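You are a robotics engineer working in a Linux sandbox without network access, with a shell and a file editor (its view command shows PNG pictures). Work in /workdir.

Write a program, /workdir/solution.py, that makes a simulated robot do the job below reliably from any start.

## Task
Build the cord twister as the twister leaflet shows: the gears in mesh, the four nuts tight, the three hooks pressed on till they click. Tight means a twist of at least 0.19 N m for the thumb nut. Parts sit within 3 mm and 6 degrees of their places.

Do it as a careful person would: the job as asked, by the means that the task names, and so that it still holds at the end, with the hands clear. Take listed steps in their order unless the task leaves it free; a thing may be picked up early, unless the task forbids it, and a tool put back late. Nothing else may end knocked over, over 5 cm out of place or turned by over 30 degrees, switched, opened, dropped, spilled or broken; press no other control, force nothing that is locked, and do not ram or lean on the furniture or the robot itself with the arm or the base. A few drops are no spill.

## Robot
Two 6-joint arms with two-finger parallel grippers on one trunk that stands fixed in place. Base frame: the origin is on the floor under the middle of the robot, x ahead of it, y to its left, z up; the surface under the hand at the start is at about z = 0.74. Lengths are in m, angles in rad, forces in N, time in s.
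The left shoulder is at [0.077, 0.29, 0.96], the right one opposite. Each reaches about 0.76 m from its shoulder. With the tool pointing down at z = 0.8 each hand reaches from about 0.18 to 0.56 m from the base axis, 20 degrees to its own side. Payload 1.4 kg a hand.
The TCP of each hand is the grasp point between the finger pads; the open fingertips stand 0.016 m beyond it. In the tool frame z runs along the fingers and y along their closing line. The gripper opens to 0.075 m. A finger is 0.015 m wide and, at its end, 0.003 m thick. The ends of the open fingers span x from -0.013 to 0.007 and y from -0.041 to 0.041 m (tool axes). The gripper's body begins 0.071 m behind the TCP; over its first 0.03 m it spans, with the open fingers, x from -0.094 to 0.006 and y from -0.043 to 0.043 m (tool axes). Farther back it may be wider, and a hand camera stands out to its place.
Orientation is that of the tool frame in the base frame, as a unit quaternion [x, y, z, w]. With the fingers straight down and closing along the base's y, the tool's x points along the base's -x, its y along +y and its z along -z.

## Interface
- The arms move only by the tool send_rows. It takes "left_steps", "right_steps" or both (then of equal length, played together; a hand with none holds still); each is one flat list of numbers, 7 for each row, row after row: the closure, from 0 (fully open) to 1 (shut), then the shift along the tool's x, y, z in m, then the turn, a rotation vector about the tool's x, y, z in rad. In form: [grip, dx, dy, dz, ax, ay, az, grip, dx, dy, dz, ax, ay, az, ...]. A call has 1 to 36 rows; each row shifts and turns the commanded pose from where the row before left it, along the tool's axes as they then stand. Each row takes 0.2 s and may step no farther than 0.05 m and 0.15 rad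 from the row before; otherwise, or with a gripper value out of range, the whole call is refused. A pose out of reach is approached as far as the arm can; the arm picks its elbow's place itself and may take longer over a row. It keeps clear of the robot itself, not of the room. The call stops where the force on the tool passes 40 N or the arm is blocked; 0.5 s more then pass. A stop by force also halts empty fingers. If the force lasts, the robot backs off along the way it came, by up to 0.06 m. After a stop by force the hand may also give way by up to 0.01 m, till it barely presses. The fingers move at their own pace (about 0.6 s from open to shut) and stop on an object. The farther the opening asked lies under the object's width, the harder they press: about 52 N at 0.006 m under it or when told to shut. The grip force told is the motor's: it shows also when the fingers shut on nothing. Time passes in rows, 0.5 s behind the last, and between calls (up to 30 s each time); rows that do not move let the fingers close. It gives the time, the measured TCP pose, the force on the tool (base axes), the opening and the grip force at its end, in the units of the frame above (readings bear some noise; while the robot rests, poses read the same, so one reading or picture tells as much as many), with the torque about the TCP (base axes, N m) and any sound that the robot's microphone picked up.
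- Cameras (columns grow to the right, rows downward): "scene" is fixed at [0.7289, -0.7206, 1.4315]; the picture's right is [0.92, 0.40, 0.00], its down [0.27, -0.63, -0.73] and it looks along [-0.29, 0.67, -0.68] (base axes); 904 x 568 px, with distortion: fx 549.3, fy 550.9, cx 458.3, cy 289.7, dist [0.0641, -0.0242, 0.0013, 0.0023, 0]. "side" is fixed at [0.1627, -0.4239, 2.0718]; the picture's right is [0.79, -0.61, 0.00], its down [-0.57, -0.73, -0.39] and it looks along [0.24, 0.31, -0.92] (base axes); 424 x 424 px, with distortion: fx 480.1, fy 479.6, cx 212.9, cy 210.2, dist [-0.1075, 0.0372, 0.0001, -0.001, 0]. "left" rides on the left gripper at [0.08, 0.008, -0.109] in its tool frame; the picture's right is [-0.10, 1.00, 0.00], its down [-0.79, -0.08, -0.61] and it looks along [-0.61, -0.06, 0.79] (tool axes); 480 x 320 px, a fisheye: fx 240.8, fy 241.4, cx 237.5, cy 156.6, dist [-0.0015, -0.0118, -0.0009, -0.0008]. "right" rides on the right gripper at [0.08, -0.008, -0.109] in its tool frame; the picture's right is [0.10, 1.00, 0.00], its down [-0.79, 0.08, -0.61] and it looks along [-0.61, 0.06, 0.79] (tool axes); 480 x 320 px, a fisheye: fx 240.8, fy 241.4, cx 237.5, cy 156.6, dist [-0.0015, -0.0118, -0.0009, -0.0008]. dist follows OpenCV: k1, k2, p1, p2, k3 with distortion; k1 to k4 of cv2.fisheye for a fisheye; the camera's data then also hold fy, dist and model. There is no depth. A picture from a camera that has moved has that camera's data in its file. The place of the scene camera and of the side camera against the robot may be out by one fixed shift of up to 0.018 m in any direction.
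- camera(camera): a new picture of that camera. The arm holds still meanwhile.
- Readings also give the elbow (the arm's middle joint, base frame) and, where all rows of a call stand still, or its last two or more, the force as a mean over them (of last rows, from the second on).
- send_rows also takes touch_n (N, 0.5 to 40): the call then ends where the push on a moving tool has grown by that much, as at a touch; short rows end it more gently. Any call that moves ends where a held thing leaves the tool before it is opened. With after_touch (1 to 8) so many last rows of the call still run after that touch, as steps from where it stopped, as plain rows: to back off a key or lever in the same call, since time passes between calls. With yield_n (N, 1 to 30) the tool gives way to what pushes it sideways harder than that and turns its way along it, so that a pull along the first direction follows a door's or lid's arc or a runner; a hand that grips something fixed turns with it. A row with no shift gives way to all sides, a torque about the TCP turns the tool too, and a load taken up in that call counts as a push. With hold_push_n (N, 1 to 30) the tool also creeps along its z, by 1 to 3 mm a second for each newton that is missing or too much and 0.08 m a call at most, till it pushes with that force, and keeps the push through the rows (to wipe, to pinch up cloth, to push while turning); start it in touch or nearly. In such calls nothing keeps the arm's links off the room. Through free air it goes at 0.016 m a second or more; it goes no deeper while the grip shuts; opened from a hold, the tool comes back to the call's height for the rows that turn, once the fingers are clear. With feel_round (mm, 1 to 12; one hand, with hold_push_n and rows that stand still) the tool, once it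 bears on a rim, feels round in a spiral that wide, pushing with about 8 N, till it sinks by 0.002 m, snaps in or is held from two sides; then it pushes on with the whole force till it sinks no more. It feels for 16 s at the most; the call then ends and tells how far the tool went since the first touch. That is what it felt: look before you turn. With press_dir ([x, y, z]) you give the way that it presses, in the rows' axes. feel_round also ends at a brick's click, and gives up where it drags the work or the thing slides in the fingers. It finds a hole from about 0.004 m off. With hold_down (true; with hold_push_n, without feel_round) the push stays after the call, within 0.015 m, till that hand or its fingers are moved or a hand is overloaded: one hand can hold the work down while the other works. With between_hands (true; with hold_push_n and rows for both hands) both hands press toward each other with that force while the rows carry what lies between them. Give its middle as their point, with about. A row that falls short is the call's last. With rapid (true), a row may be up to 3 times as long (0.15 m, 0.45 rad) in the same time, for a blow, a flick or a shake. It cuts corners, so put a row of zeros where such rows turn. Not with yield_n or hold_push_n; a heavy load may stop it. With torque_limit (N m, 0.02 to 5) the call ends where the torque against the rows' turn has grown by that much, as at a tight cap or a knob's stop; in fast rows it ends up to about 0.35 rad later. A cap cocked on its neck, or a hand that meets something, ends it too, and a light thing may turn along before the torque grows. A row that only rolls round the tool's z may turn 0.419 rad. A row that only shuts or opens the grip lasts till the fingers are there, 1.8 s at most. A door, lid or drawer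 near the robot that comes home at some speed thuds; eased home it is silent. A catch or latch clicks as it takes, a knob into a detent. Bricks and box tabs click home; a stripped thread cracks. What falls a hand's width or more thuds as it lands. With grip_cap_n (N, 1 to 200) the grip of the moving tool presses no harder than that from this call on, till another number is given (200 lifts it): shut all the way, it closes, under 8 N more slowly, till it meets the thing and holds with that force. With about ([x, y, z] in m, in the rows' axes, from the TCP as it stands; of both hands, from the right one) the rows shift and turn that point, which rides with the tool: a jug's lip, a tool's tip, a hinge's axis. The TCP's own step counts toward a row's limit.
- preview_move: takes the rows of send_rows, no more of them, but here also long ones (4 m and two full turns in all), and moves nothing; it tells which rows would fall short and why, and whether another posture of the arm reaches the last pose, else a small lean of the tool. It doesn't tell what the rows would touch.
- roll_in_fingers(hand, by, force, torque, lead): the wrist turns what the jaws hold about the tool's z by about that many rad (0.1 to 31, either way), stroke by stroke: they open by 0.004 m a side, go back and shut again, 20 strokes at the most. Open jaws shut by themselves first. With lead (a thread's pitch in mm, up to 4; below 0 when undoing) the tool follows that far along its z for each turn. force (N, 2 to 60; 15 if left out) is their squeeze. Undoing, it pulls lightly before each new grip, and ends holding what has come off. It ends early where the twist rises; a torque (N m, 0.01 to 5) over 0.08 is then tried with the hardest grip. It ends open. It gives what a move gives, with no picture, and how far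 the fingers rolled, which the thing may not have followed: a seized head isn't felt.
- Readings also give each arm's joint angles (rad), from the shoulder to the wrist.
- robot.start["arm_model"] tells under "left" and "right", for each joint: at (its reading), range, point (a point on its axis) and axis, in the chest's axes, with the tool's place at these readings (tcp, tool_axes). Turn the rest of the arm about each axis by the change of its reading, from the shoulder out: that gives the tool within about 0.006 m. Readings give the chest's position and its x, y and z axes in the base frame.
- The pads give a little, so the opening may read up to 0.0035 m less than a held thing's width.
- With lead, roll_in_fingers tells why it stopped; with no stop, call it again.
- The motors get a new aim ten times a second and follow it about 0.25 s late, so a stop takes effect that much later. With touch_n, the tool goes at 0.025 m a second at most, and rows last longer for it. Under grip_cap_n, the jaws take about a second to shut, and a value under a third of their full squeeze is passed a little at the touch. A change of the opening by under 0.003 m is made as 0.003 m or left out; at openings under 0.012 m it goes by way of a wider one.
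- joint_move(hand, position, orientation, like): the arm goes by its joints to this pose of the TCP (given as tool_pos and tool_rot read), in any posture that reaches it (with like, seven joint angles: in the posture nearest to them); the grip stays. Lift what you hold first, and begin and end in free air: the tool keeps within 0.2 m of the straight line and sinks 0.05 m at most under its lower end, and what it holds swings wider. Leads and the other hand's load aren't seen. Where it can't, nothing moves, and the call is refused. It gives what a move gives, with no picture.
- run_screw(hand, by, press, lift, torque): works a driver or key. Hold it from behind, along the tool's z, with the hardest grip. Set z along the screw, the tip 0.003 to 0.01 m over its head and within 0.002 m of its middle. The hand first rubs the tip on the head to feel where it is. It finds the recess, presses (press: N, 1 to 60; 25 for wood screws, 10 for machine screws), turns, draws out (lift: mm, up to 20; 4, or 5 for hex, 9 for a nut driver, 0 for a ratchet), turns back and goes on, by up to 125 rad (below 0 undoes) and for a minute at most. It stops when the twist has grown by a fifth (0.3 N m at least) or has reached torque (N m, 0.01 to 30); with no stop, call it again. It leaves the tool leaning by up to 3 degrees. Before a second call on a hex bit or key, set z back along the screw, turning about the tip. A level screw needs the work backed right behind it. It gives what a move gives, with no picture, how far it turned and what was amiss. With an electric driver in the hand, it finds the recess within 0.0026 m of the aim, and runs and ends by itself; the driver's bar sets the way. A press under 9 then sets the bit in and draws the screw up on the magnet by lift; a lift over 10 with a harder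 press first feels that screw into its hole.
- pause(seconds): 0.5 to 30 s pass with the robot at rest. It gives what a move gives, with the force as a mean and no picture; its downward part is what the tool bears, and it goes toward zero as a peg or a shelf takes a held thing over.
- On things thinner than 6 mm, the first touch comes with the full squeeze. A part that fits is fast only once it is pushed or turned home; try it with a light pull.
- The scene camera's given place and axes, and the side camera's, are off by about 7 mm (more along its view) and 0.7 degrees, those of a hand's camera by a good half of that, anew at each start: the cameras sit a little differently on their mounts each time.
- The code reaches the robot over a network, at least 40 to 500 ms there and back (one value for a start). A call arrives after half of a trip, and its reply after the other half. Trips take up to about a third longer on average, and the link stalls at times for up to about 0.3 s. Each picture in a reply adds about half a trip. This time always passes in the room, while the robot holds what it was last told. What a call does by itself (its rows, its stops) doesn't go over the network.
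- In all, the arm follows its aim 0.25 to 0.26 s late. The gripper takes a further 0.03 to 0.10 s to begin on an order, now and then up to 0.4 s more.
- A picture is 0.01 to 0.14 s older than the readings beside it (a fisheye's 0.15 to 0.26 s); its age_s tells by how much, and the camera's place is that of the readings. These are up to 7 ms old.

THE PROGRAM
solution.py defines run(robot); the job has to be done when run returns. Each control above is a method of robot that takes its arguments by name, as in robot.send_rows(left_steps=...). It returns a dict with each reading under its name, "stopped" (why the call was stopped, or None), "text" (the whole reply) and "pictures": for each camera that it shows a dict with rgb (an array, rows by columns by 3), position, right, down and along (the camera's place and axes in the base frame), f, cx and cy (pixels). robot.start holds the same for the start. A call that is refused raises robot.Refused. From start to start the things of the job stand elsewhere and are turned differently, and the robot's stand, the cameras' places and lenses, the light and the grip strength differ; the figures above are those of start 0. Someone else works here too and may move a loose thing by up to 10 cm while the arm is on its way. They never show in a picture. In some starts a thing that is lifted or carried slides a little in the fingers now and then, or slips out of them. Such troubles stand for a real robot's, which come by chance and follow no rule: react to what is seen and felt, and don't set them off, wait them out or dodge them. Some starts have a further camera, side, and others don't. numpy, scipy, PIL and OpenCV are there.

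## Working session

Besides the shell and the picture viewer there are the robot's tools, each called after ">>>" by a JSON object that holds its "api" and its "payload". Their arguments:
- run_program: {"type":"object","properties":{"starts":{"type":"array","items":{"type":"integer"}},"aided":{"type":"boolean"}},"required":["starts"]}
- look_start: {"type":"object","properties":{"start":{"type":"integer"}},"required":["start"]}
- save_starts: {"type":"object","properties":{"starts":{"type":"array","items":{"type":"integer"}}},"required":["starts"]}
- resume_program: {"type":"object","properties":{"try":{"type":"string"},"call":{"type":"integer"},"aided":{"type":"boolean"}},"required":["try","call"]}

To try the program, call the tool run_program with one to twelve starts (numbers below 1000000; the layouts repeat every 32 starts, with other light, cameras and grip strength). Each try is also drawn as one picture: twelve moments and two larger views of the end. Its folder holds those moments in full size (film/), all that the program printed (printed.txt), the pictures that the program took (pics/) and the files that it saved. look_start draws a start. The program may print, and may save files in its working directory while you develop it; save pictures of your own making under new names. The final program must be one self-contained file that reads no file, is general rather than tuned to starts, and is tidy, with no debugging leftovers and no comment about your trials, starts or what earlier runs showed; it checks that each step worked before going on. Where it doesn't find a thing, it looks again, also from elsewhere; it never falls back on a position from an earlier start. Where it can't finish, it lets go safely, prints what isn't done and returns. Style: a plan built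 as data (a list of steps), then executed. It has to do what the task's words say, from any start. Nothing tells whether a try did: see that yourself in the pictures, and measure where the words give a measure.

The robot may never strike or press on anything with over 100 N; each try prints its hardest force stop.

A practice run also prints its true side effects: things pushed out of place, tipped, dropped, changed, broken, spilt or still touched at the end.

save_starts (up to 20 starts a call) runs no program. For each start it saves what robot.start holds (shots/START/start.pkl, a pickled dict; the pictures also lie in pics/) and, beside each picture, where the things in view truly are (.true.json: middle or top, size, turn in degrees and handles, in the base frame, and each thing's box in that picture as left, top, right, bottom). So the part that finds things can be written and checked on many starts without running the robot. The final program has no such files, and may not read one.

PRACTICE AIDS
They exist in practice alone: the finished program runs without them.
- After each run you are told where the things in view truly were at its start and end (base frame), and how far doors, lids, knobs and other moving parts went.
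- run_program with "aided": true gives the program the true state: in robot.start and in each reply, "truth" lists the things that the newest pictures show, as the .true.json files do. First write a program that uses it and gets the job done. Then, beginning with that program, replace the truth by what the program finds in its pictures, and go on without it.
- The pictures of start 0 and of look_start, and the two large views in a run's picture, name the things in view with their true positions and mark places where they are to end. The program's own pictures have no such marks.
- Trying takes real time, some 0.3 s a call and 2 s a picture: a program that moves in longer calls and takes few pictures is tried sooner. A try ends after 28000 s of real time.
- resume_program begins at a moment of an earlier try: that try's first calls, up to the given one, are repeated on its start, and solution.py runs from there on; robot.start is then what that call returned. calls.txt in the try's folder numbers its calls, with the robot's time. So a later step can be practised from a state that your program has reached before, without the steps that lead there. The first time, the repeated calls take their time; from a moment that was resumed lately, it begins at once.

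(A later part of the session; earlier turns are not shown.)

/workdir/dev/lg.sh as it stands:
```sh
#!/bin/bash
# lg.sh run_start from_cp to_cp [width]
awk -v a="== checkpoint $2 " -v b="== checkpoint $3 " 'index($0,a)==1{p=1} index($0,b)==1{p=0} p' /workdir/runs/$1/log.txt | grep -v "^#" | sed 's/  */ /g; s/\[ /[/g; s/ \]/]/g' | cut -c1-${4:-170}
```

>>> {"api": "run_program", "payload": {"starts": [64,68,71,72,74,77,78,81,84,89,95], "aided": true}}

```text
start 64: the program ran to its end; ended at 1233 s after 756 calls; force stops 0; side effects: none; picture: runs/040_start64/film.png
truly, at the start (base frame, m): drive gear middle [0.637, 0.277, 0.783], turned -48.0 degrees; small gear middle [0.515, 0.14, 0.8], turned -90.0 degrees; small gear middle [0.455, 0.14, 0.8], turned -90.0 degrees; small gear middle [0.395, 0.14, 0.8], turned -90.0 degrees; spacer middle [0.677, -0.11, 0.758], turned 127.0 degrees; spacer middle [0.359, 0.049, 0.766], turned -117.0 degrees; spacer middle [0.396, -0.399, 0.758], turned -148.0 degrees; spacer middle [0.342, -0.395, 0.758], turned 29.0 degrees; gear cover middle [0.572, -0.257, 0.775], turned -90.0 degrees; thumb nut middle [0.406, 0.077, 0.755], turned -73.0 degrees; thumb nut middle [0.499, -0.155, 0.755], turned -48.0 degrees; thumb nut middle [0.428, -0.299, 0.755], turned -90.0 degrees; thumb nut middle [0.588, -0.422, 0.747], turned -23.0 degrees; strand hook middle [0.363, 0.289, 0.75], turned 6.0 degrees; strand hook middle [0.352, 0.196, 0.756], turned 113.0 degrees; twister parts board middle [0.5, -0.035, 0.762], turned -90.0 degrees
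truly, at the end (base frame, m): drive gear middle [0.54, -0.035, 0.791], turned -44.0 degrees; small gear middle [0.58, -0.035, 0.805], turned -89.0 degrees; small gear middle [0.52, 0.0, 0.805], turned -101.0 degrees; small gear middle [0.52, -0.07, 0.805], turned -113.0 degrees; spacer middle [0.598, 0.024, 0.796], turned 147.0 degrees; spacer middle [0.598, -0.093, 0.796], turned -145.0 degrees; spacer middle [0.482, 0.023, 0.796], turned -88.0 degrees; spacer middle [0.482, -0.093, 0.796], turned 80.0 degrees; gear cover middle [0.54, -0.035, 0.825], turned -90.0 degrees; thumb nut middle [0.598, 0.023, 0.831], turned -89.0 degrees; thumb nut middle [0.598, -0.093, 0.831], turned -48.0 degrees; thumb nut middle [0.482, 0.023, 0.831], turned -119.0 degrees; thumb nut middle [0.482, -0.093, 0.825], turned -25.0 degrees; strand hook middle [0.52, 0.0, 0.842], turned 121.0 degrees; strand hook middle [0.581, -0.035, 0.842], turned -9.0 degrees; strand hook middle [0.52, -0.07, 0.842], turned -112.0 degrees
#489 set nut 3 on: the thumb nut is not where it was
left 0 [] ear ear ear ear cer cer cer cer W ver nut nut nut nut ook snap ook snap ook snap calls 756 real 1164 cpu 119 MB 463

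start 68: the program ran to its end; ended at 1512 s after 897 calls; force stops 0; side effects: none; picture: runs/040_start68/film.png
truly, at the start (base frame, m): drive gear middle [0.461, 0.038, 0.783], turned 97.0 degrees; small gear middle [0.565, 0.29, 0.8], turned -90.0 degrees; small gear middle [0.505, 0.29, 0.8], turned -90.0 degrees; small gear middle [0.445, 0.29, 0.8], turned -90.0 degrees; spacer middle [0.533, 0.249, 0.766], turned -105.0 degrees; spacer middle [0.556, 0.004, 0.766], turned -31.0 degrees; spacer middle [0.48, -0.196, 0.766], turned -116.0 degrees; spacer middle [0.474, -0.237, 0.758], turned -179.0 degrees; gear cover middle [0.622, -0.107, 0.775], turned -90.0 degrees; thumb nut middle [0.372, 0.043, 0.747], turned -50.0 degrees; thumb nut middle [0.397, 0.257, 0.755], turned 162.0 degrees; thumb nut middle [0.539, -0.193, 0.755], turned 6.0 degrees; thumb nut middle [0.425, -0.271, 0.747], turned 90.0 degrees; strand hook middle [0.606, 0.394, 0.756], turned 137.0 degrees; strand hook middle [0.361, 0.175, 0.749], turned 6.0 degrees; strand hook middle [0.762, 0.368, 0.749], turned -171.0 degrees
truly, at the end (base frame, m): drive gear middle [0.589, 0.114, 0.791], turned 129.0 degrees; small gear middle [0.63, 0.115, 0.805], turned -112.0 degrees; small gear middle [0.569, 0.15, 0.805], turned -92.0 degrees; small gear middle [0.569, 0.08, 0.805], turned -99.0 degrees; spacer middle [0.648, 0.173, 0.796], turned 163.0 degrees; spacer middle [0.647, 0.057, 0.796], turned -50.0 degrees; spacer middle [0.532, 0.173, 0.796], turned -87.0 degrees; spacer middle [0.531, 0.056, 0.796], turned -149.0 degrees; gear cover middle [0.59, 0.115, 0.825], turned -90.0 degrees; thumb nut middle [0.532, 0.173, 0.831], turned -70.0 degrees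; thumb nut middle [0.648, 0.172, 0.831], turned 162.0 degrees; thumb nut middle [0.647, 0.056, 0.831], turned 24.0 degrees; thumb nut middle [0.531, 0.057, 0.825], turned 107.0 degrees; strand hook middle [0.57, 0.08, 0.842], turned 32.0 degrees; strand hook middle [0.63, 0.114, 0.842], turned -145.0 degrees; strand hook middle [0.57, 0.15, 0.842], turned 18.0 degrees
#653 set nut 4 on: the thumb nut is not where it was
left 0 [] ear push push push push x W ear ear ear cer cer cer cer W ver nut nut x W nut nut ook snap ook snap x W ook snap calls 897 real 1361 cpu 166 MB 469

start 71: the program ran to its end; ended at 1649 s after 833 calls; force stops 0; side effects: none; picture: runs/040_start71/film.png
truly, at the start (base frame, m): drive gear middle [0.581, 0.222, 0.77], turned 176.0 degrees; small gear middle [0.465, 0.29, 0.8], turned -90.0 degrees; small gear middle [0.405, 0.29, 0.8], turned -90.0 degrees; small gear middle [0.345, 0.29, 0.8], turned -90.0 degrees; spacer middle [0.292, -0.017, 0.766], turned -21.0 degrees; spacer middle [0.59, 0.166, 0.766], turned 3.0 degrees; spacer middle [0.313, -0.17, 0.766], turned 28.0 degrees; spacer middle [0.426, -0.115, 0.766], turned -74.0 degrees; gear cover middle [0.522, -0.107, 0.775], turned -90.0 degrees; thumb nut middle [0.555, -0.022, 0.755], turned 2.0 degrees; thumb nut middle [0.287, 0.049, 0.755], turned 135.0 degrees; thumb nut middle [0.306, -0.284, 0.747], turned -61.0 degrees; thumb nut middle [0.361, -0.253, 0.747], turned -33.0 degrees; strand hook middle [0.282, 0.25, 0.75], turned 128.0 degrees; strand hook middle [0.29, 0.309, 0.756], turned 166.0 degrees; strand hook middle [0.285, 0.337, 0.756], turned -91.0 degrees
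truly, at the end (base frame, m): drive gear middle [0.49, 0.115, 0.791], turned -152.0 degrees; small gear middle [0.53, 0.115, 0.805], turned -119.0 degrees; small gear middle [0.47, 0.15, 0.805], turned -102.0 degrees; small gear middle [0.47, 0.079, 0.805], turned 159.0 degrees; spacer middle [0.431, 0.173, 0.796], turned 20.0 degrees; spacer middle [0.548, 0.173, 0.796], turned -4.0 degrees; spacer middle [0.431, 0.057, 0.796], turned 48.0 degrees; spacer middle [0.548, 0.058, 0.796], turned -54.0 degrees; gear cover middle [0.49, 0.115, 0.825], turned -90.0 degrees; thumb nut middle [0.547, 0.173, 0.831], turned 0.0 degrees; thumb nut middle [0.548, 0.057, 0.831], turned 156.0 degrees; thumb nut middle [0.432, 0.056, 0.831], turned -42.0 degrees; thumb nut middle [0.431, 0.172, 0.825], turned -87.0 degrees; strand hook middle [0.469, 0.15, 0.842], turned 156.0 degrees; strand hook middle [0.531, 0.115, 0.842], turned -35.0 degrees; strand hook middle [0.47, 0.08, 0.842], turned 137.0 degrees
#725 press hook 2 on: the left hand did not get to its place: stopped in row 13 (left hand): the held thing left the tool; the commanded pose is now the measured one
left 0 [] ear W ear jig ear ear ear ear cer cer cer cer W ver nut nut nut nut ook snap ook snap ook snap calls 833 real 1407 cpu 140 MB 409

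start 72: the program ran to its end; ended at 1607 s after 878 calls; force stops 0; side effects: none; picture: runs/040_start72/film.png
truly, at the start (base frame, m): drive gear middle [0.378, 0.437, 0.783], turned -73.0 degrees; small gear middle [0.515, 0.29, 0.8], turned -90.0 degrees; small gear middle [0.455, 0.29, 0.8], turned -90.0 degrees; small gear middle [0.395, 0.29, 0.8], turned -90.0 degrees; spacer middle [0.434, -0.07, 0.766], turned 82.0 degrees; spacer middle [0.354, 0.111, 0.766], turned 176.0 degrees; spacer middle [0.579, -0.26, 0.758], turned 156.0 degrees; spacer middle [0.47, -0.228, 0.748], turned 3.0 degrees; gear cover middle [0.572, -0.107, 0.775], turned -90.0 degrees; thumb nut middle [0.326, 0.069, 0.75], turned -140.0 degrees; thumb nut middle [0.349, -0.048, 0.755], turned 149.0 degrees; thumb nut middle [0.413, -0.252, 0.747], turned -100.0 degrees; thumb nut middle [0.427, -0.167, 0.755], turned 25.0 degrees; strand hook middle [0.575, 0.433, 0.756], turned -122.0 degrees; strand hook middle [0.461, 0.337, 0.756], turned 27.0 degrees; strand hook middle [0.517, 0.458, 0.75], turned 160.0 degrees
truly, at the end (base frame, m): drive gear middle [0.539, 0.114, 0.791], turned -92.0 degrees; small gear middle [0.579, 0.114, 0.805], turned -100.0 degrees; small gear middle [0.519, 0.149, 0.805], turned 156.0 degrees; small gear middle [0.519, 0.08, 0.805], turned -121.0 degrees; spacer middle [0.596, 0.056, 0.796], turned 111.0 degrees; spacer middle [0.597, 0.171, 0.796], turned -153.0 degrees; spacer middle [0.48, 0.057, 0.796], turned -173.0 degrees; spacer middle [0.482, 0.173, 0.796], turned 176.0 degrees; gear cover middle [0.539, 0.114, 0.825], turned -90.0 degrees; thumb nut middle [0.597, 0.172, 0.831], turned -56.0 degrees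; thumb nut middle [0.481, 0.173, 0.831], turned -179.0 degrees; thumb nut middle [0.48, 0.057, 0.825], turned -103.0 degrees; thumb nut middle [0.596, 0.056, 0.831], turned 30.0 degrees; strand hook middle [0.52, 0.149, 0.842], turned 5.0 degrees; strand hook middle [0.579, 0.114, 0.842], turned -100.0 degrees; strand hook middle [0.519, 0.08, 0.842], turned 31.0 degrees
left 0 [] ear ear ear ear cer cer x W cer cer W ver x W x nut nut nut nut x W ook snap ook snap ook snap calls 878 real 1444 cpu 135 MB 424

start 74: the program ran to its end; ended at 1584 s after 819 calls; force stops 0; side effects: none; picture: runs/040_start74/film.png
truly, at the start (base frame, m): drive gear middle [0.364, 0.048, 0.783], turned 148.0 degrees; small gear middle [0.515, 0.19, 0.8], turned -90.0 degrees; small gear middle [0.455, 0.19, 0.8], turned -90.0 degrees; small gear middle [0.395, 0.19, 0.8], turned -90.0 degrees; spacer middle [0.355, -0.016, 0.766], turned 148.0 degrees; spacer middle [0.675, -0.13, 0.758], turned -152.0 degrees; spacer middle [0.458, -0.348, 0.758], turned 106.0 degrees; spacer middle [0.409, -0.381, 0.758], turned 97.0 degrees; gear cover middle [0.572, -0.207, 0.775], turned -90.0 degrees; thumb nut middle [0.549, 0.13, 0.755], turned 112.0 degrees; thumb nut middle [0.38, -0.074, 0.755], turned 136.0 degrees; thumb nut middle [0.433, -0.261, 0.755], turned 105.0 degrees; thumb nut middle [0.507, -0.324, 0.747], turned 155.0 degrees; strand hook middle [0.539, 0.262, 0.756], turned -100.0 degrees; strand hook middle [0.592, 0.298, 0.756], turned 41.0 degrees; strand hook middle [0.605, 0.227, 0.756], turned 133.0 degrees
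truly, at the end (base frame, m): drive gear middle [0.54, 0.015, 0.791], turned -177.0 degrees; small gear middle [0.58, 0.015, 0.805], turned -112.0 degrees; small gear middle [0.519, 0.05, 0.805], turned -93.0 degrees; small gear middle [0.519, -0.02, 0.805], turned -101.0 degrees; spacer middle [0.598, -0.043, 0.796], turned 138.0 degrees; spacer middle [0.598, 0.073, 0.796], turned -113.0 degrees; spacer middle [0.482, 0.072, 0.796], turned 152.0 degrees; spacer middle [0.481, -0.043, 0.796], turned 136.0 degrees; gear cover middle [0.539, 0.016, 0.825], turned -90.0 degrees; thumb nut middle [0.598, 0.073, 0.831], turned 112.0 degrees; thumb nut middle [0.597, -0.043, 0.825], turned 103.0 degrees; thumb nut middle [0.482, 0.073, 0.831], turned 135.0 degrees; thumb nut middle [0.481, -0.043, 0.831], turned -105.0 degrees; strand hook middle [0.58, 0.015, 0.842], turned 32.0 degrees; strand hook middle [0.519, 0.05, 0.842], turned 61.0 degrees; strand hook middle [0.519, -0.02, 0.842], turned -65.0 degrees
left 0 [] ear ear ear ear cer cer cer cer W ver nut x W nut nut nut ook snap ook snap ook snap calls 819 real 1408 cpu 135 MB 543

start 77: the program ran to its end; ended at 1354 s after 863 calls; force stops 0; side effects: none; picture: runs/040_start77/film.png
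truly, at the start (base frame, m): drive gear middle [0.594, 0.423, 0.783], turned 25.0 degrees; small gear middle [0.515, 0.29, 0.8], turned -90.0 degrees; small gear middle [0.455, 0.29, 0.8], turned -90.0 degrees; small gear middle [0.395, 0.29, 0.8], turned -90.0 degrees; spacer middle [0.516, 0.002, 0.766], turned -41.0 degrees; spacer middle [0.447, -0.002, 0.766], turned -73.0 degrees; spacer middle [0.372, -0.152, 0.766], turned 77.0 degrees; spacer middle [0.547, -0.274, 0.758], turned 95.0 degrees; gear cover middle [0.572, -0.107, 0.775], turned -90.0 degrees; thumb nut middle [0.356, 0.083, 0.755], turned 90.0 degrees; thumb nut middle [0.344, 0.142, 0.755], turned 18.0 degrees; thumb nut middle [0.368, -0.2, 0.755], turned -74.0 degrees; thumb nut middle [0.661, -0.092, 0.755], turned -2.0 degrees; strand hook middle [0.377, 0.446, 0.75], turned -18.0 degrees; strand hook middle [0.347, 0.387, 0.756], turned -35.0 degrees; strand hook middle [0.584, 0.369, 0.756], turned -97.0 degrees
truly, at the end (base frame, m): drive gear middle [0.54, 0.114, 0.791], turned 18.0 degrees; small gear middle [0.581, 0.114, 0.805], turned -105.0 degrees; small gear middle [0.52, 0.149, 0.805], turned -26.0 degrees; small gear middle [0.52, 0.08, 0.805], turned 144.0 degrees; spacer middle [0.598, 0.172, 0.796], turned -21.0 degrees; spacer middle [0.598, 0.056, 0.796], turned -63.0 degrees; spacer middle [0.482, 0.173, 0.796], turned 117.0 degrees; spacer middle [0.482, 0.057, 0.796], turned 125.0 degrees; gear cover middle [0.541, 0.114, 0.825], turned -91.0 degrees; thumb nut middle [0.482, 0.173, 0.831], turned 110.0 degrees; thumb nut middle [0.598, 0.172, 0.825], turned -7.0 degrees; thumb nut middle [0.482, 0.057, 0.831], turned -54.0 degrees; thumb nut middle [0.598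, 0.056, 0.831], turned 38.0 degrees; strand hook middle [0.519, 0.08, 0.842], turned 164.0 degrees; strand hook middle [0.581, 0.114, 0.842], turned -79.0 degrees; strand hook middle [0.521, 0.149, 0.842], turned 15.0 degrees
#731 press hook 2 on: the hook is not where it was
left 0 [] ear ear jig x noW jig x jig x ear ear cer cer cer cer W ver nut x W nut nut x W nut ook snap x W ook snap ook snap calls 863 real 1304 cpu 130 MB 489

start 78: the program ran to its end; ended at 1644 s after 1025 calls; force stops 2, the hardest at 46 N; side effects: none; picture: runs/040_start78/film.png
truly, at the start (base frame, m): drive gear middle [0.441, 0.333, 0.783], turned 36.0 degrees; small gear middle [0.515, 0.24, 0.8], turned -90.0 degrees; small gear middle [0.455, 0.24, 0.8], turned -90.0 degrees; small gear middle [0.395, 0.24, 0.8], turned -90.0 degrees; spacer middle [0.32, 0.17, 0.758], turned 4.0 degrees; spacer middle [0.4, -0.013, 0.766], turned -80.0 degrees; spacer middle [0.44, -0.274, 0.758], turned 32.0 degrees; spacer middle [0.478, -0.332, 0.758], turned 159.0 degrees; gear cover middle [0.572, -0.157, 0.775], turned -90.0 degrees; thumb nut middle [0.365, 0.122, 0.755], turned -85.0 degrees; thumb nut middle [0.473, -0.12, 0.755], turned 7.0 degrees; thumb nut middle [0.328, -0.159, 0.751], turned -94.0 degrees; thumb nut middle [0.483, -0.19, 0.755], turned 56.0 degrees; strand hook middle [0.543, 0.312, 0.756], turned 92.0 degrees; strand hook middle [0.333, 0.25, 0.756], turned 29.0 degrees; strand hook middle [0.691, 0.293, 0.749], turned -153.0 degrees
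truly, at the end (base frame, m): drive gear middle [0.539, 0.065, 0.791], turned 35.0 degrees; small gear middle [0.58, 0.064, 0.805], turned -105.0 degrees; small gear middle [0.519, 0.1, 0.805], turned -116.0 degrees; small gear middle [0.519, 0.03, 0.805], turned -124.0 degrees; spacer middle [0.596, 0.006, 0.796], turned -27.0 degrees; spacer middle [0.598, 0.122, 0.796], turned -55.0 degrees; spacer middle [0.482, 0.124, 0.796], turned 81.0 degrees; spacer middle [0.481, 0.007, 0.796], turned -150.0 degrees; gear cover middle [0.54, 0.064, 0.825], turned -91.0 degrees; thumb nut middle [0.598, 0.122, 0.831], turned -77.0 degrees; thumb nut middle [0.597, 0.006, 0.825], turned -13.0 degrees; thumb nut middle [0.481, 0.007, 0.831], turned 29.0 degrees; thumb nut middle [0.482, 0.124, 0.831], turned 7.0 degrees; strand hook middle [0.519, 0.1, 0.842], turned 178.0 degrees; strand hook middle [0.58, 0.064, 0.842], turned -25.0 degrees; strand hook middle [0.519, 0.03, 0.842], turned -91.0 degrees
#722 set nut 3 on: the thumb nut does not go into its place
#867 press hook 2 on: the left hand did not get to its place: stopped in row 25 (left hand): the held thing left the tool; the commanded pose is now the measured one
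#928 press hook 3 on: the left hand was stopped: stopped in row 6 (left hand): the force on the tool passed its limit at 46 N (the readings are from after the stop); the commanded pose is now the measured one
#929 press hook 3 on: the left hand was stopped: stopped in row 13 (left hand): the force on the tool passed its limit at 42 N (the readings are from after the stop); the commanded pose is now the measured one
#931 press hook 3 on: the left hand did not get to its place: stopped in row 6 (left hand): the arm was blocked; the commanded pose is now the measured one
left 0 [] ear push ear ear ear cer cer cer cer W ver nut nut x W x x x x x x x x x W nut nut ook snap x W ook snap ook snap calls 1025 real 1579 cpu 149 MB 581

start 81: the program ran to its end; ended at 1612 s after 840 calls; force stops 0; side effects: none; picture: runs/040_start81/film.png
truly, at the start (base frame, m): drive gear middle [0.639, 0.321, 0.783], turned -108.0 degrees; small gear middle [0.515, 0.19, 0.8], turned -90.0 degrees; small gear middle [0.455, 0.19, 0.8], turned -90.0 degrees; small gear middle [0.395, 0.19, 0.8], turned -90.0 degrees; spacer middle [0.647, -0.081, 0.766], turned -99.0 degrees; spacer middle [0.448, 0.148, 0.766], turned -32.0 degrees; spacer middle [0.357, -0.381, 0.758], turned -134.0 degrees; spacer middle [0.38, -0.289, 0.766], turned -30.0 degrees; gear cover middle [0.572, -0.207, 0.775], turned -90.0 degrees; thumb nut middle [0.369, 0.075, 0.755], turned 175.0 degrees; thumb nut middle [0.366, 0.135, 0.755], turned 144.0 degrees; thumb nut middle [0.426, -0.358, 0.747], turned -130.0 degrees; thumb nut middle [0.516, -0.294, 0.755], turned 19.0 degrees; strand hook middle [0.496, 0.141, 0.756], turned -39.0 degrees; strand hook middle [0.337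, 0.266, 0.75], turned 85.0 degrees; strand hook middle [0.704, 0.222, 0.749], turned 6.0 degrees
truly, at the end (base frame, m): drive gear middle [0.539, 0.015, 0.791], turned -107.0 degrees; small gear middle [0.579, 0.016, 0.805], turned -106.0 degrees; small gear middle [0.519, 0.05, 0.805], turned -115.0 degrees; small gear middle [0.519, -0.02, 0.805], turned -95.0 degrees; spacer middle [0.596, 0.073, 0.796], turned -98.0 degrees; spacer middle [0.598, -0.043, 0.796], turned -80.0 degrees; spacer middle [0.482, -0.044, 0.796], turned -93.0 degrees; spacer middle [0.48, 0.073, 0.796], turned 11.0 degrees; gear cover middle [0.539, 0.015, 0.825], turned -89.0 degrees; thumb nut middle [0.596, 0.074, 0.825], turned 160.0 degrees; thumb nut middle [0.48, 0.072, 0.831], turned 144.0 degrees; thumb nut middle [0.482, -0.043, 0.831], turned -84.0 degrees; thumb nut middle [0.598, -0.042, 0.831], turned 55.0 degrees; strand hook middle [0.579, 0.015, 0.842], turned -74.0 degrees; strand hook middle [0.519, 0.05, 0.842], turned 89.0 degrees; strand hook middle [0.519, -0.02, 0.842], turned 96.0 degrees
left 0 [] x W ear push ear ear ear cer cer cer cer W ver nut nut x W nut nut ook snap ook snap ook snap calls 840 real 1383 cpu 143 MB 572

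start 84: the program ran to its end; ended at 1818 s after 1167 calls; force stops 0; side effects: none; picture: runs/040_start84/film.png
truly, at the start (base frame, m): drive gear middle [0.389, 0.175, 0.783], turned -74.0 degrees; small gear middle [0.515, 0.24, 0.8], turned -90.0 degrees; small gear middle [0.455, 0.24, 0.8], turned -90.0 degrees; small gear middle [0.395, 0.24, 0.8], turned -90.0 degrees; spacer middle [0.364, -0.034, 0.766], turned 28.0 degrees; spacer middle [0.407, -0.006, 0.766], turned -171.0 degrees; spacer middle [0.585, -0.322, 0.758], turned -124.0 degrees; spacer middle [0.334, -0.271, 0.758], turned -98.0 degrees; gear cover middle [0.572, -0.157, 0.775], turned -90.0 degrees; thumb nut middle [0.567, -0.056, 0.755], turned 168.0 degrees; thumb nut middle [0.361, -0.119, 0.755], turned -152.0 degrees; thumb nut middle [0.479, -0.228, 0.755], turned 174.0 degrees; thumb nut middle [0.434, -0.299, 0.747], turned 82.0 degrees; strand hook middle [0.319, 0.097, 0.75], turned -119.0 degrees; strand hook middle [0.461, 0.403, 0.749], turned -135.0 degrees; strand hook middle [0.528, 0.292, 0.756], turned -139.0 degrees
truly, at the end (base frame, m): drive gear middle [0.539, 0.064, 0.791], turned -52.0 degrees; small gear middle [0.579, 0.064, 0.805], turned -112.0 degrees; small gear middle [0.519, 0.099, 0.805], turned -1.0 degrees; small gear middle [0.518, 0.029, 0.805], turned -99.0 degrees; spacer middle [0.596, 0.007, 0.796], turned 49.0 degrees; spacer middle [0.598, 0.121, 0.796], turned -150.0 degrees; spacer middle [0.481, 0.007, 0.796], turned -83.0 degrees; spacer middle [0.48, 0.123, 0.796], turned -97.0 degrees; gear cover middle [0.539, 0.064, 0.825], turned -90.0 degrees; thumb nut middle [0.597, 0.122, 0.831], turned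 138.0 degrees; thumb nut middle [0.481, 0.123, 0.831], turned -143.0 degrees; thumb nut middle [0.596, 0.006, 0.831], turned -175.0 degrees; thumb nut middle [0.48, 0.007, 0.825], turned 90.0 degrees; strand hook middle [0.519, 0.029, 0.842], turned -43.0 degrees; strand hook middle [0.579, 0.064, 0.842], turned 144.0 degrees; strand hook middle [0.519, 0.099, 0.842], turned 33.0 degrees
#915 press hook 1 on: the hook does not go into its place
#1099 press hook 3 on: the hook is not where it was
left 0 [] ear ear jig x W ear ear cer cer cer cer W ver x W nut nut x W nut nut ook JAM W ook JAM ook JAM ook JAM ook JAM ook JAM ook JAM x ook JAM x W ook snap x W x x ook snap ook snap calls 1167 real 1848 cpu 161 MB 488

start 89: the program ran to its end; ended at 1650 s after 888 calls; force stops 0; side effects: none; picture: runs/040_start89/film.png
truly, at the start (base frame, m): drive gear middle [0.421, 0.32, 0.783], turned -151.0 degrees; small gear middle [0.515, 0.24, 0.8], turned -90.0 degrees; small gear middle [0.455, 0.24, 0.8], turned -90.0 degrees; small gear middle [0.395, 0.24, 0.8], turned -90.0 degrees; spacer middle [0.654, 0.106, 0.766], turned 71.0 degrees; spacer middle [0.336, -0.045, 0.766], turned 85.0 degrees; spacer middle [0.599, -0.289, 0.758], turned 135.0 degrees; spacer middle [0.455, -0.315, 0.758], turned -116.0 degrees; gear cover middle [0.572, -0.157, 0.775], turned -90.0 degrees; thumb nut middle [0.343, 0.01, 0.755], turned -107.0 degrees; thumb nut middle [0.327, -0.083, 0.748], turned -23.0 degrees; thumb nut middle [0.352, -0.202, 0.755], turned 125.0 degrees; thumb nut middle [0.446, -0.204, 0.755], turned -39.0 degrees; strand hook middle [0.571, 0.334, 0.756], turned 100.0 degrees; strand hook middle [0.733, 0.329, 0.749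], turned -150.0 degrees; strand hook middle [0.315, 0.196, 0.749], turned -91.0 degrees
truly, at the end (base frame, m): drive gear middle [0.539, 0.065, 0.791], turned -151.0 degrees; small gear middle [0.58, 0.065, 0.805], turned -92.0 degrees; small gear middle [0.519, 0.099, 0.805], turned -11.0 degrees; small gear middle [0.519, 0.03, 0.805], turned -112.0 degrees; spacer middle [0.598, 0.123, 0.796], turned 50.0 degrees; spacer middle [0.597, 0.006, 0.796], turned 106.0 degrees; spacer middle [0.482, 0.123, 0.796], turned 176.0 degrees; spacer middle [0.482, 0.007, 0.796], turned -76.0 degrees; gear cover middle [0.54, 0.064, 0.825], turned -90.0 degrees; thumb nut middle [0.597, 0.123, 0.825], turned -117.0 degrees; thumb nut middle [0.481, 0.122, 0.831], turned 110.0 degrees; thumb nut middle [0.482, 0.006, 0.831], turned 145.0 degrees; thumb nut middle [0.598, 0.007, 0.831], turned -17.0 degrees; strand hook middle [0.58, 0.065, 0.842], turned 65.0 degrees; strand hook middle [0.52, 0.03, 0.842], turned 7.0 degrees; strand hook middle [0.519, 0.1, 0.842], turned 91.0 degrees
<string>:29: RuntimeWarning: invalid value encountered in arccos
left 0 [] ear push push ear jig x W jig x ear ear cer cer cer cer W ver nut nut nut nut ook snap ook snap ook snap calls 888 real 1427 cpu 164 MB 466

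start 95: the program ran to its end; ended at 1750 s after 908 calls; force stops 0; side effects: none; picture: runs/040_start95/film.png
truly, at the start (base frame, m): drive gear middle [0.654, 0.329, 0.783], turned 180.0 degrees; small gear middle [0.515, 0.24, 0.8], turned -90.0 degrees; small gear middle [0.455, 0.24, 0.8], turned -90.0 degrees; small gear middle [0.395, 0.24, 0.8], turned -90.0 degrees; spacer middle [0.651, -0.004, 0.766], turned 147.0 degrees; spacer middle [0.316, -0.064, 0.748], turned 85.0 degrees; spacer middle [0.455, -0.217, 0.766], turned 37.0 degrees; spacer middle [0.564, -0.252, 0.766], turned 171.0 degrees; gear cover middle [0.572, -0.157, 0.775], turned -90.0 degrees; thumb nut middle [0.514, -0.047, 0.755], turned -147.0 degrees; thumb nut middle [0.389, -0.023, 0.755], turned 83.0 degrees; thumb nut middle [0.492, -0.329, 0.747], turned -163.0 degrees; thumb nut middle [0.37, -0.305, 0.747], turned 110.0 degrees; strand hook middle [0.597, 0.383, 0.756], turned -9.0 degrees; strand hook middle [0.394, 0.197, 0.756], turned -119.0 degrees; strand hook middle [0.352, 0.358, 0.756], turned 57.0 degrees
truly, at the end (base frame, m): drive gear middle [0.54, 0.065, 0.791], turned 170.0 degrees; small gear middle [0.58, 0.065, 0.805], turned -118.0 degrees; small gear middle [0.519, 0.1, 0.805], turned -99.0 degrees; small gear middle [0.52, 0.03, 0.805], turned -104.0 degrees; spacer middle [0.598, 0.123, 0.796], turned 168.0 degrees; spacer middle [0.481, 0.123, 0.796], turned 142.0 degrees; spacer middle [0.482, 0.007, 0.796], turned 68.0 degrees; spacer middle [0.599, 0.008, 0.796], turned -168.0 degrees; gear cover middle [0.54, 0.064, 0.825], turned -90.0 degrees; thumb nut middle [0.598, 0.123, 0.831], turned -166.0 degrees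; thumb nut middle [0.598, 0.007, 0.831], turned 84.0 degrees; thumb nut middle [0.482, 0.007, 0.831], turned -116.0 degrees; thumb nut middle [0.482, 0.123, 0.825], turned 137.0 degrees; strand hook middle [0.52, 0.1, 0.842], turned 46.0 degrees; strand hook middle [0.581, 0.065, 0.842], turned 51.0 degrees; strand hook middle [0.52, 0.03, 0.842], turned 22.0 degrees
left 0 [] ear ear ear ear cer cer cer cer W ver nut x W nut x W nut x W x x nut ook snap ook snap ook snap calls 908 real 1493 cpu 140 MB 699
```

```bash
cd /workdir; bash dev/lg.sh 040_start78 19 20 200 | head -24; grep -n "^#92[0-9]\|^#93[0-3]" runs/040_start78/log.txt | sed 's/  */ /g' | cut -c1-220
```

```text
== checkpoint 19 call 924 press hook 3 on real 1437 cpu 136 MB 581
 PLAN hook at [681. 382. 748.] spots 0 0.0s -> None
 PLAN hook at [681. 382. 748.] spots 3 0.9s -> left cost 7.8 w 17 tilt 31>55 final False to [354. 56. 756.]
 track168 HOOK sc 0.78 sh 1.00 moved [1.3 0. 1.7]mm [-3.1 6.2 -0.3]deg sd [1.6 0.6 1.2] at [666.2 374.4 757.9]
!!! press hook 3 on: the left hand was stopped: stopped in row 6 (left hand): the force on the tool passed its limit at 46 N (the readings are from after the stop); the commanded pose is now the measu
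!!! press hook 3 on: the left hand was stopped: stopped in row 13 (left hand): the force on the tool passed its limit at 42 N (the readings are from after the stop); the commanded pose is now the meas
!!! press hook 3 on: the left hand did not get to its place: stopped in row 6 (left hand): the arm was blocked; the commanded pose is now the measured one
 IDENT ov[169, 170] hook at [683. 384. 751.] asked [670. 382. 748.] sc 0.71 tilt 112.0 head 26.0 2.8s TRUE [2. -0. -2.] tilt 112 yaw -64.0
 PLAN hook at [683. 384. 749.] spots 0 0.0s -> None
 PLAN hook at [683. 384. 749.] spots 3 0.8s -> left cost 9.6 w 17 tilt 30>55 final False to [354. 56. 756.]
 track171 HOOK sc 0.75 sh 1.00 moved [-0.3 -0.1 2.9]mm [-0.2 -0.2 -0.3]deg sd [1.6 0.8 1.2] at [665.6 376. 759.]
 track172 HOOK sc 0.81 sh 0.99 moved [0. 0. -1.2]mm [0.2 -0.1 0.3]deg sd [1.2 0.6 0.7] at [665.6 376. 757.8]
 track173 HOOK sc 0.89 sh 1.00 moved [-0.5 -0.8 -0.7]mm [-0.2 0.3 0.]deg sd [1.1 0.5 0.5] at [665.2 375.3 757.1]
 INSPECT ov174 sc 0.82 sh 0.91 moved [-1.7 0.1 -1.]mm [0.2 -0.1 -0.3]deg at [10.5 0.1 4.9] tilt 114.5 TRUE [5. 1. -3.] tilt 114 yaw -64.0
 EASE F [-5.5 5.1 5.5] axis [28.6 -49.6] z [354.1 55.3 755.]
 IDENT ov[175, 176] hook at [367. 34. 756.] asked [364. 38. 756.] sc 0.71 tilt 91.0 head -60.0 3.2s TRUE [1. -2. 1.] tilt 90 yaw -150.0
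 PLAN hook at [367. 34. 757.] spots 0 0.2s -> left cost 1.5 w 17 tilt -10>80 final True to [519. 29. 822.]
 track177 HOOK sc 0.65 sh 1.00 moved [-2.3 -1.3 -1.9]mm [-0.7 1.4 -1.5]deg sd [0.3 0.6 1.6] at [354.9 50.1 754.8]
 track178 HOOK sc 0.62 sh 1.00 moved [0.4 0.2 0.4]mm [0.1 0.2 -0.1]deg sd [0.3 0.5 1.2] at [355.3 50.3 755.1]
 track179 HOOK sc 0.56 sh 1.00 moved [0.4 -0.2 0.5]mm [-0.5 0.9 0.2]deg sd [0.3 0.4 1.1] at [355.6 50.1 755.7]
 INSPECT ov180 sc 0.71 sh 0.81 moved [0.8 0. 0.1]mm [-0.3 -0.1 -0.]deg at [10.8 0. 13.6] tilt 90.1 TRUE [1. -1. 1.] tilt 90 yaw -151.0
 INSPECT ov181 sc 0.81 sh 0.82 moved [0.3 -0. -0.1]mm [0.3 0.4 0.3]deg at [11.1 0. 13.6] tilt 0.9 TRUE [-0. -0. 3.] tilt 1 yaw -90.0
 SIGHT [0.3 0.9 -2.4]mm [-0.2 -0. -0.]deg [0.9 0.7 0.2]
 SHAFT [0. 0. 0.]mm [0. 0. 0.]deg
1306:#920 t=1456.8 send_rows l 3 p=[515.9 93.8 825.4] F=[-0.5, 0.2, 17.6] T=[0.04, -0.2, -0.08] w=16.7 g=49.9 heard: snap | stops so far: 1
1308:#921 t=1458.9 send_rows l 8 p=[517.4 94.9 830.4] F=[-0.4, 0.7, 1.2] T=[0.0, -0.05, 0.05] w=16.7 g=49.8 stops so far: 1
1310:#922 t=1460.1 send_rows l 2 p=[517.7 93.9 830. ] F=[-0.7, -0.2, -0.1] T=[0.05, -0.02, 0.0] w=27.7 g=0.1 stops so far: 1
1311:#923 t=1462.3 send_rows l 8 p=[516.9 94.6 863.4] F=[0.7, -0.1, -0.7] T=[-0.01, 0.0, 0.02] w=27.7 g=0.1 stops so far: 1
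1312:#924 camera left
1318:#925 t=1467.0 send_rows r 14 p=[ 282.6 -429.2 975.9] F=[0.9, -0.2, -0.2] T=[0.0, 0.01, 0.01] w=35.0 g=0.2 stops so far: 1
1319:#926 t=1473.1 send_rows l 27 p=[667.8 377. 797.7] F=[-2.3, 0.1, 0.0] T=[0.01, 0.02, -0.02] w=27.7 g=0.0 stops so far: 1
1320:#927 camera left
1322:#928 t=1475.8 send_rows l 10 p=[637.4 372.5 764.1] F=[0.4, -0.4, 5.3] T=[0.1, -0.02, -0.07] w=27.5 g=0.0 stops so far: 2, the hardest at 46 N | stopped in row 6 (left hand): the force on the tool passed its limit at
1324:#929 t=1479.5 send_rows l 14 p=[645.9 375.1 763.1] F=[0.1, -0.5, 6.9] T=[0.11, -0.03, 0.0] w=27.5 g=0.0 stops so far: 3, the hardest at 46 N | stopped in row 13 (left hand): the force on the tool passed its limit at
1326:#930 t=1483.1 send_rows l 15 p=[635.3 371.9 746.9] F=[5.0, 0.7, 37.5] T=[0.52, 0.02, -0.05] w=27.1 g=0.1 stops so far: 3, the hardest at 46 N
1327:#931 t=1485.0 send_rows l 21 p=[634.7 373.4 762.7] F=[3.4, 1.6, 9.6] T=[0.13, 0.03, -0.01] w=27.5 g=0.0 stops so far: 4, the hardest at 46 N | stopped in row 6 (left hand): the arm was blocked; the commanded pose is
1329:#932 t=1489.5 send_rows l 19 p=[430.5 319.6 867. ] F=[1.2, 1.3, -1.1] T=[0.05, 0.02, 0.0] w=27.7 g=0.1 stops so far: 4, the hardest at 46 N
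1330:#933 t=1490.2 joint_mov l 0 {'hand': 'left', 'position': [0.43, 0.32, 0.867], 'like': [-0.169, 0.805, 0.0, 1.22, 1.325, 1.415, 0.407], 'orientation': [-0.289, 0.949, -0.064, -0.112]} p=[430.4 319.6 866.8] F=[-0.4, -
```

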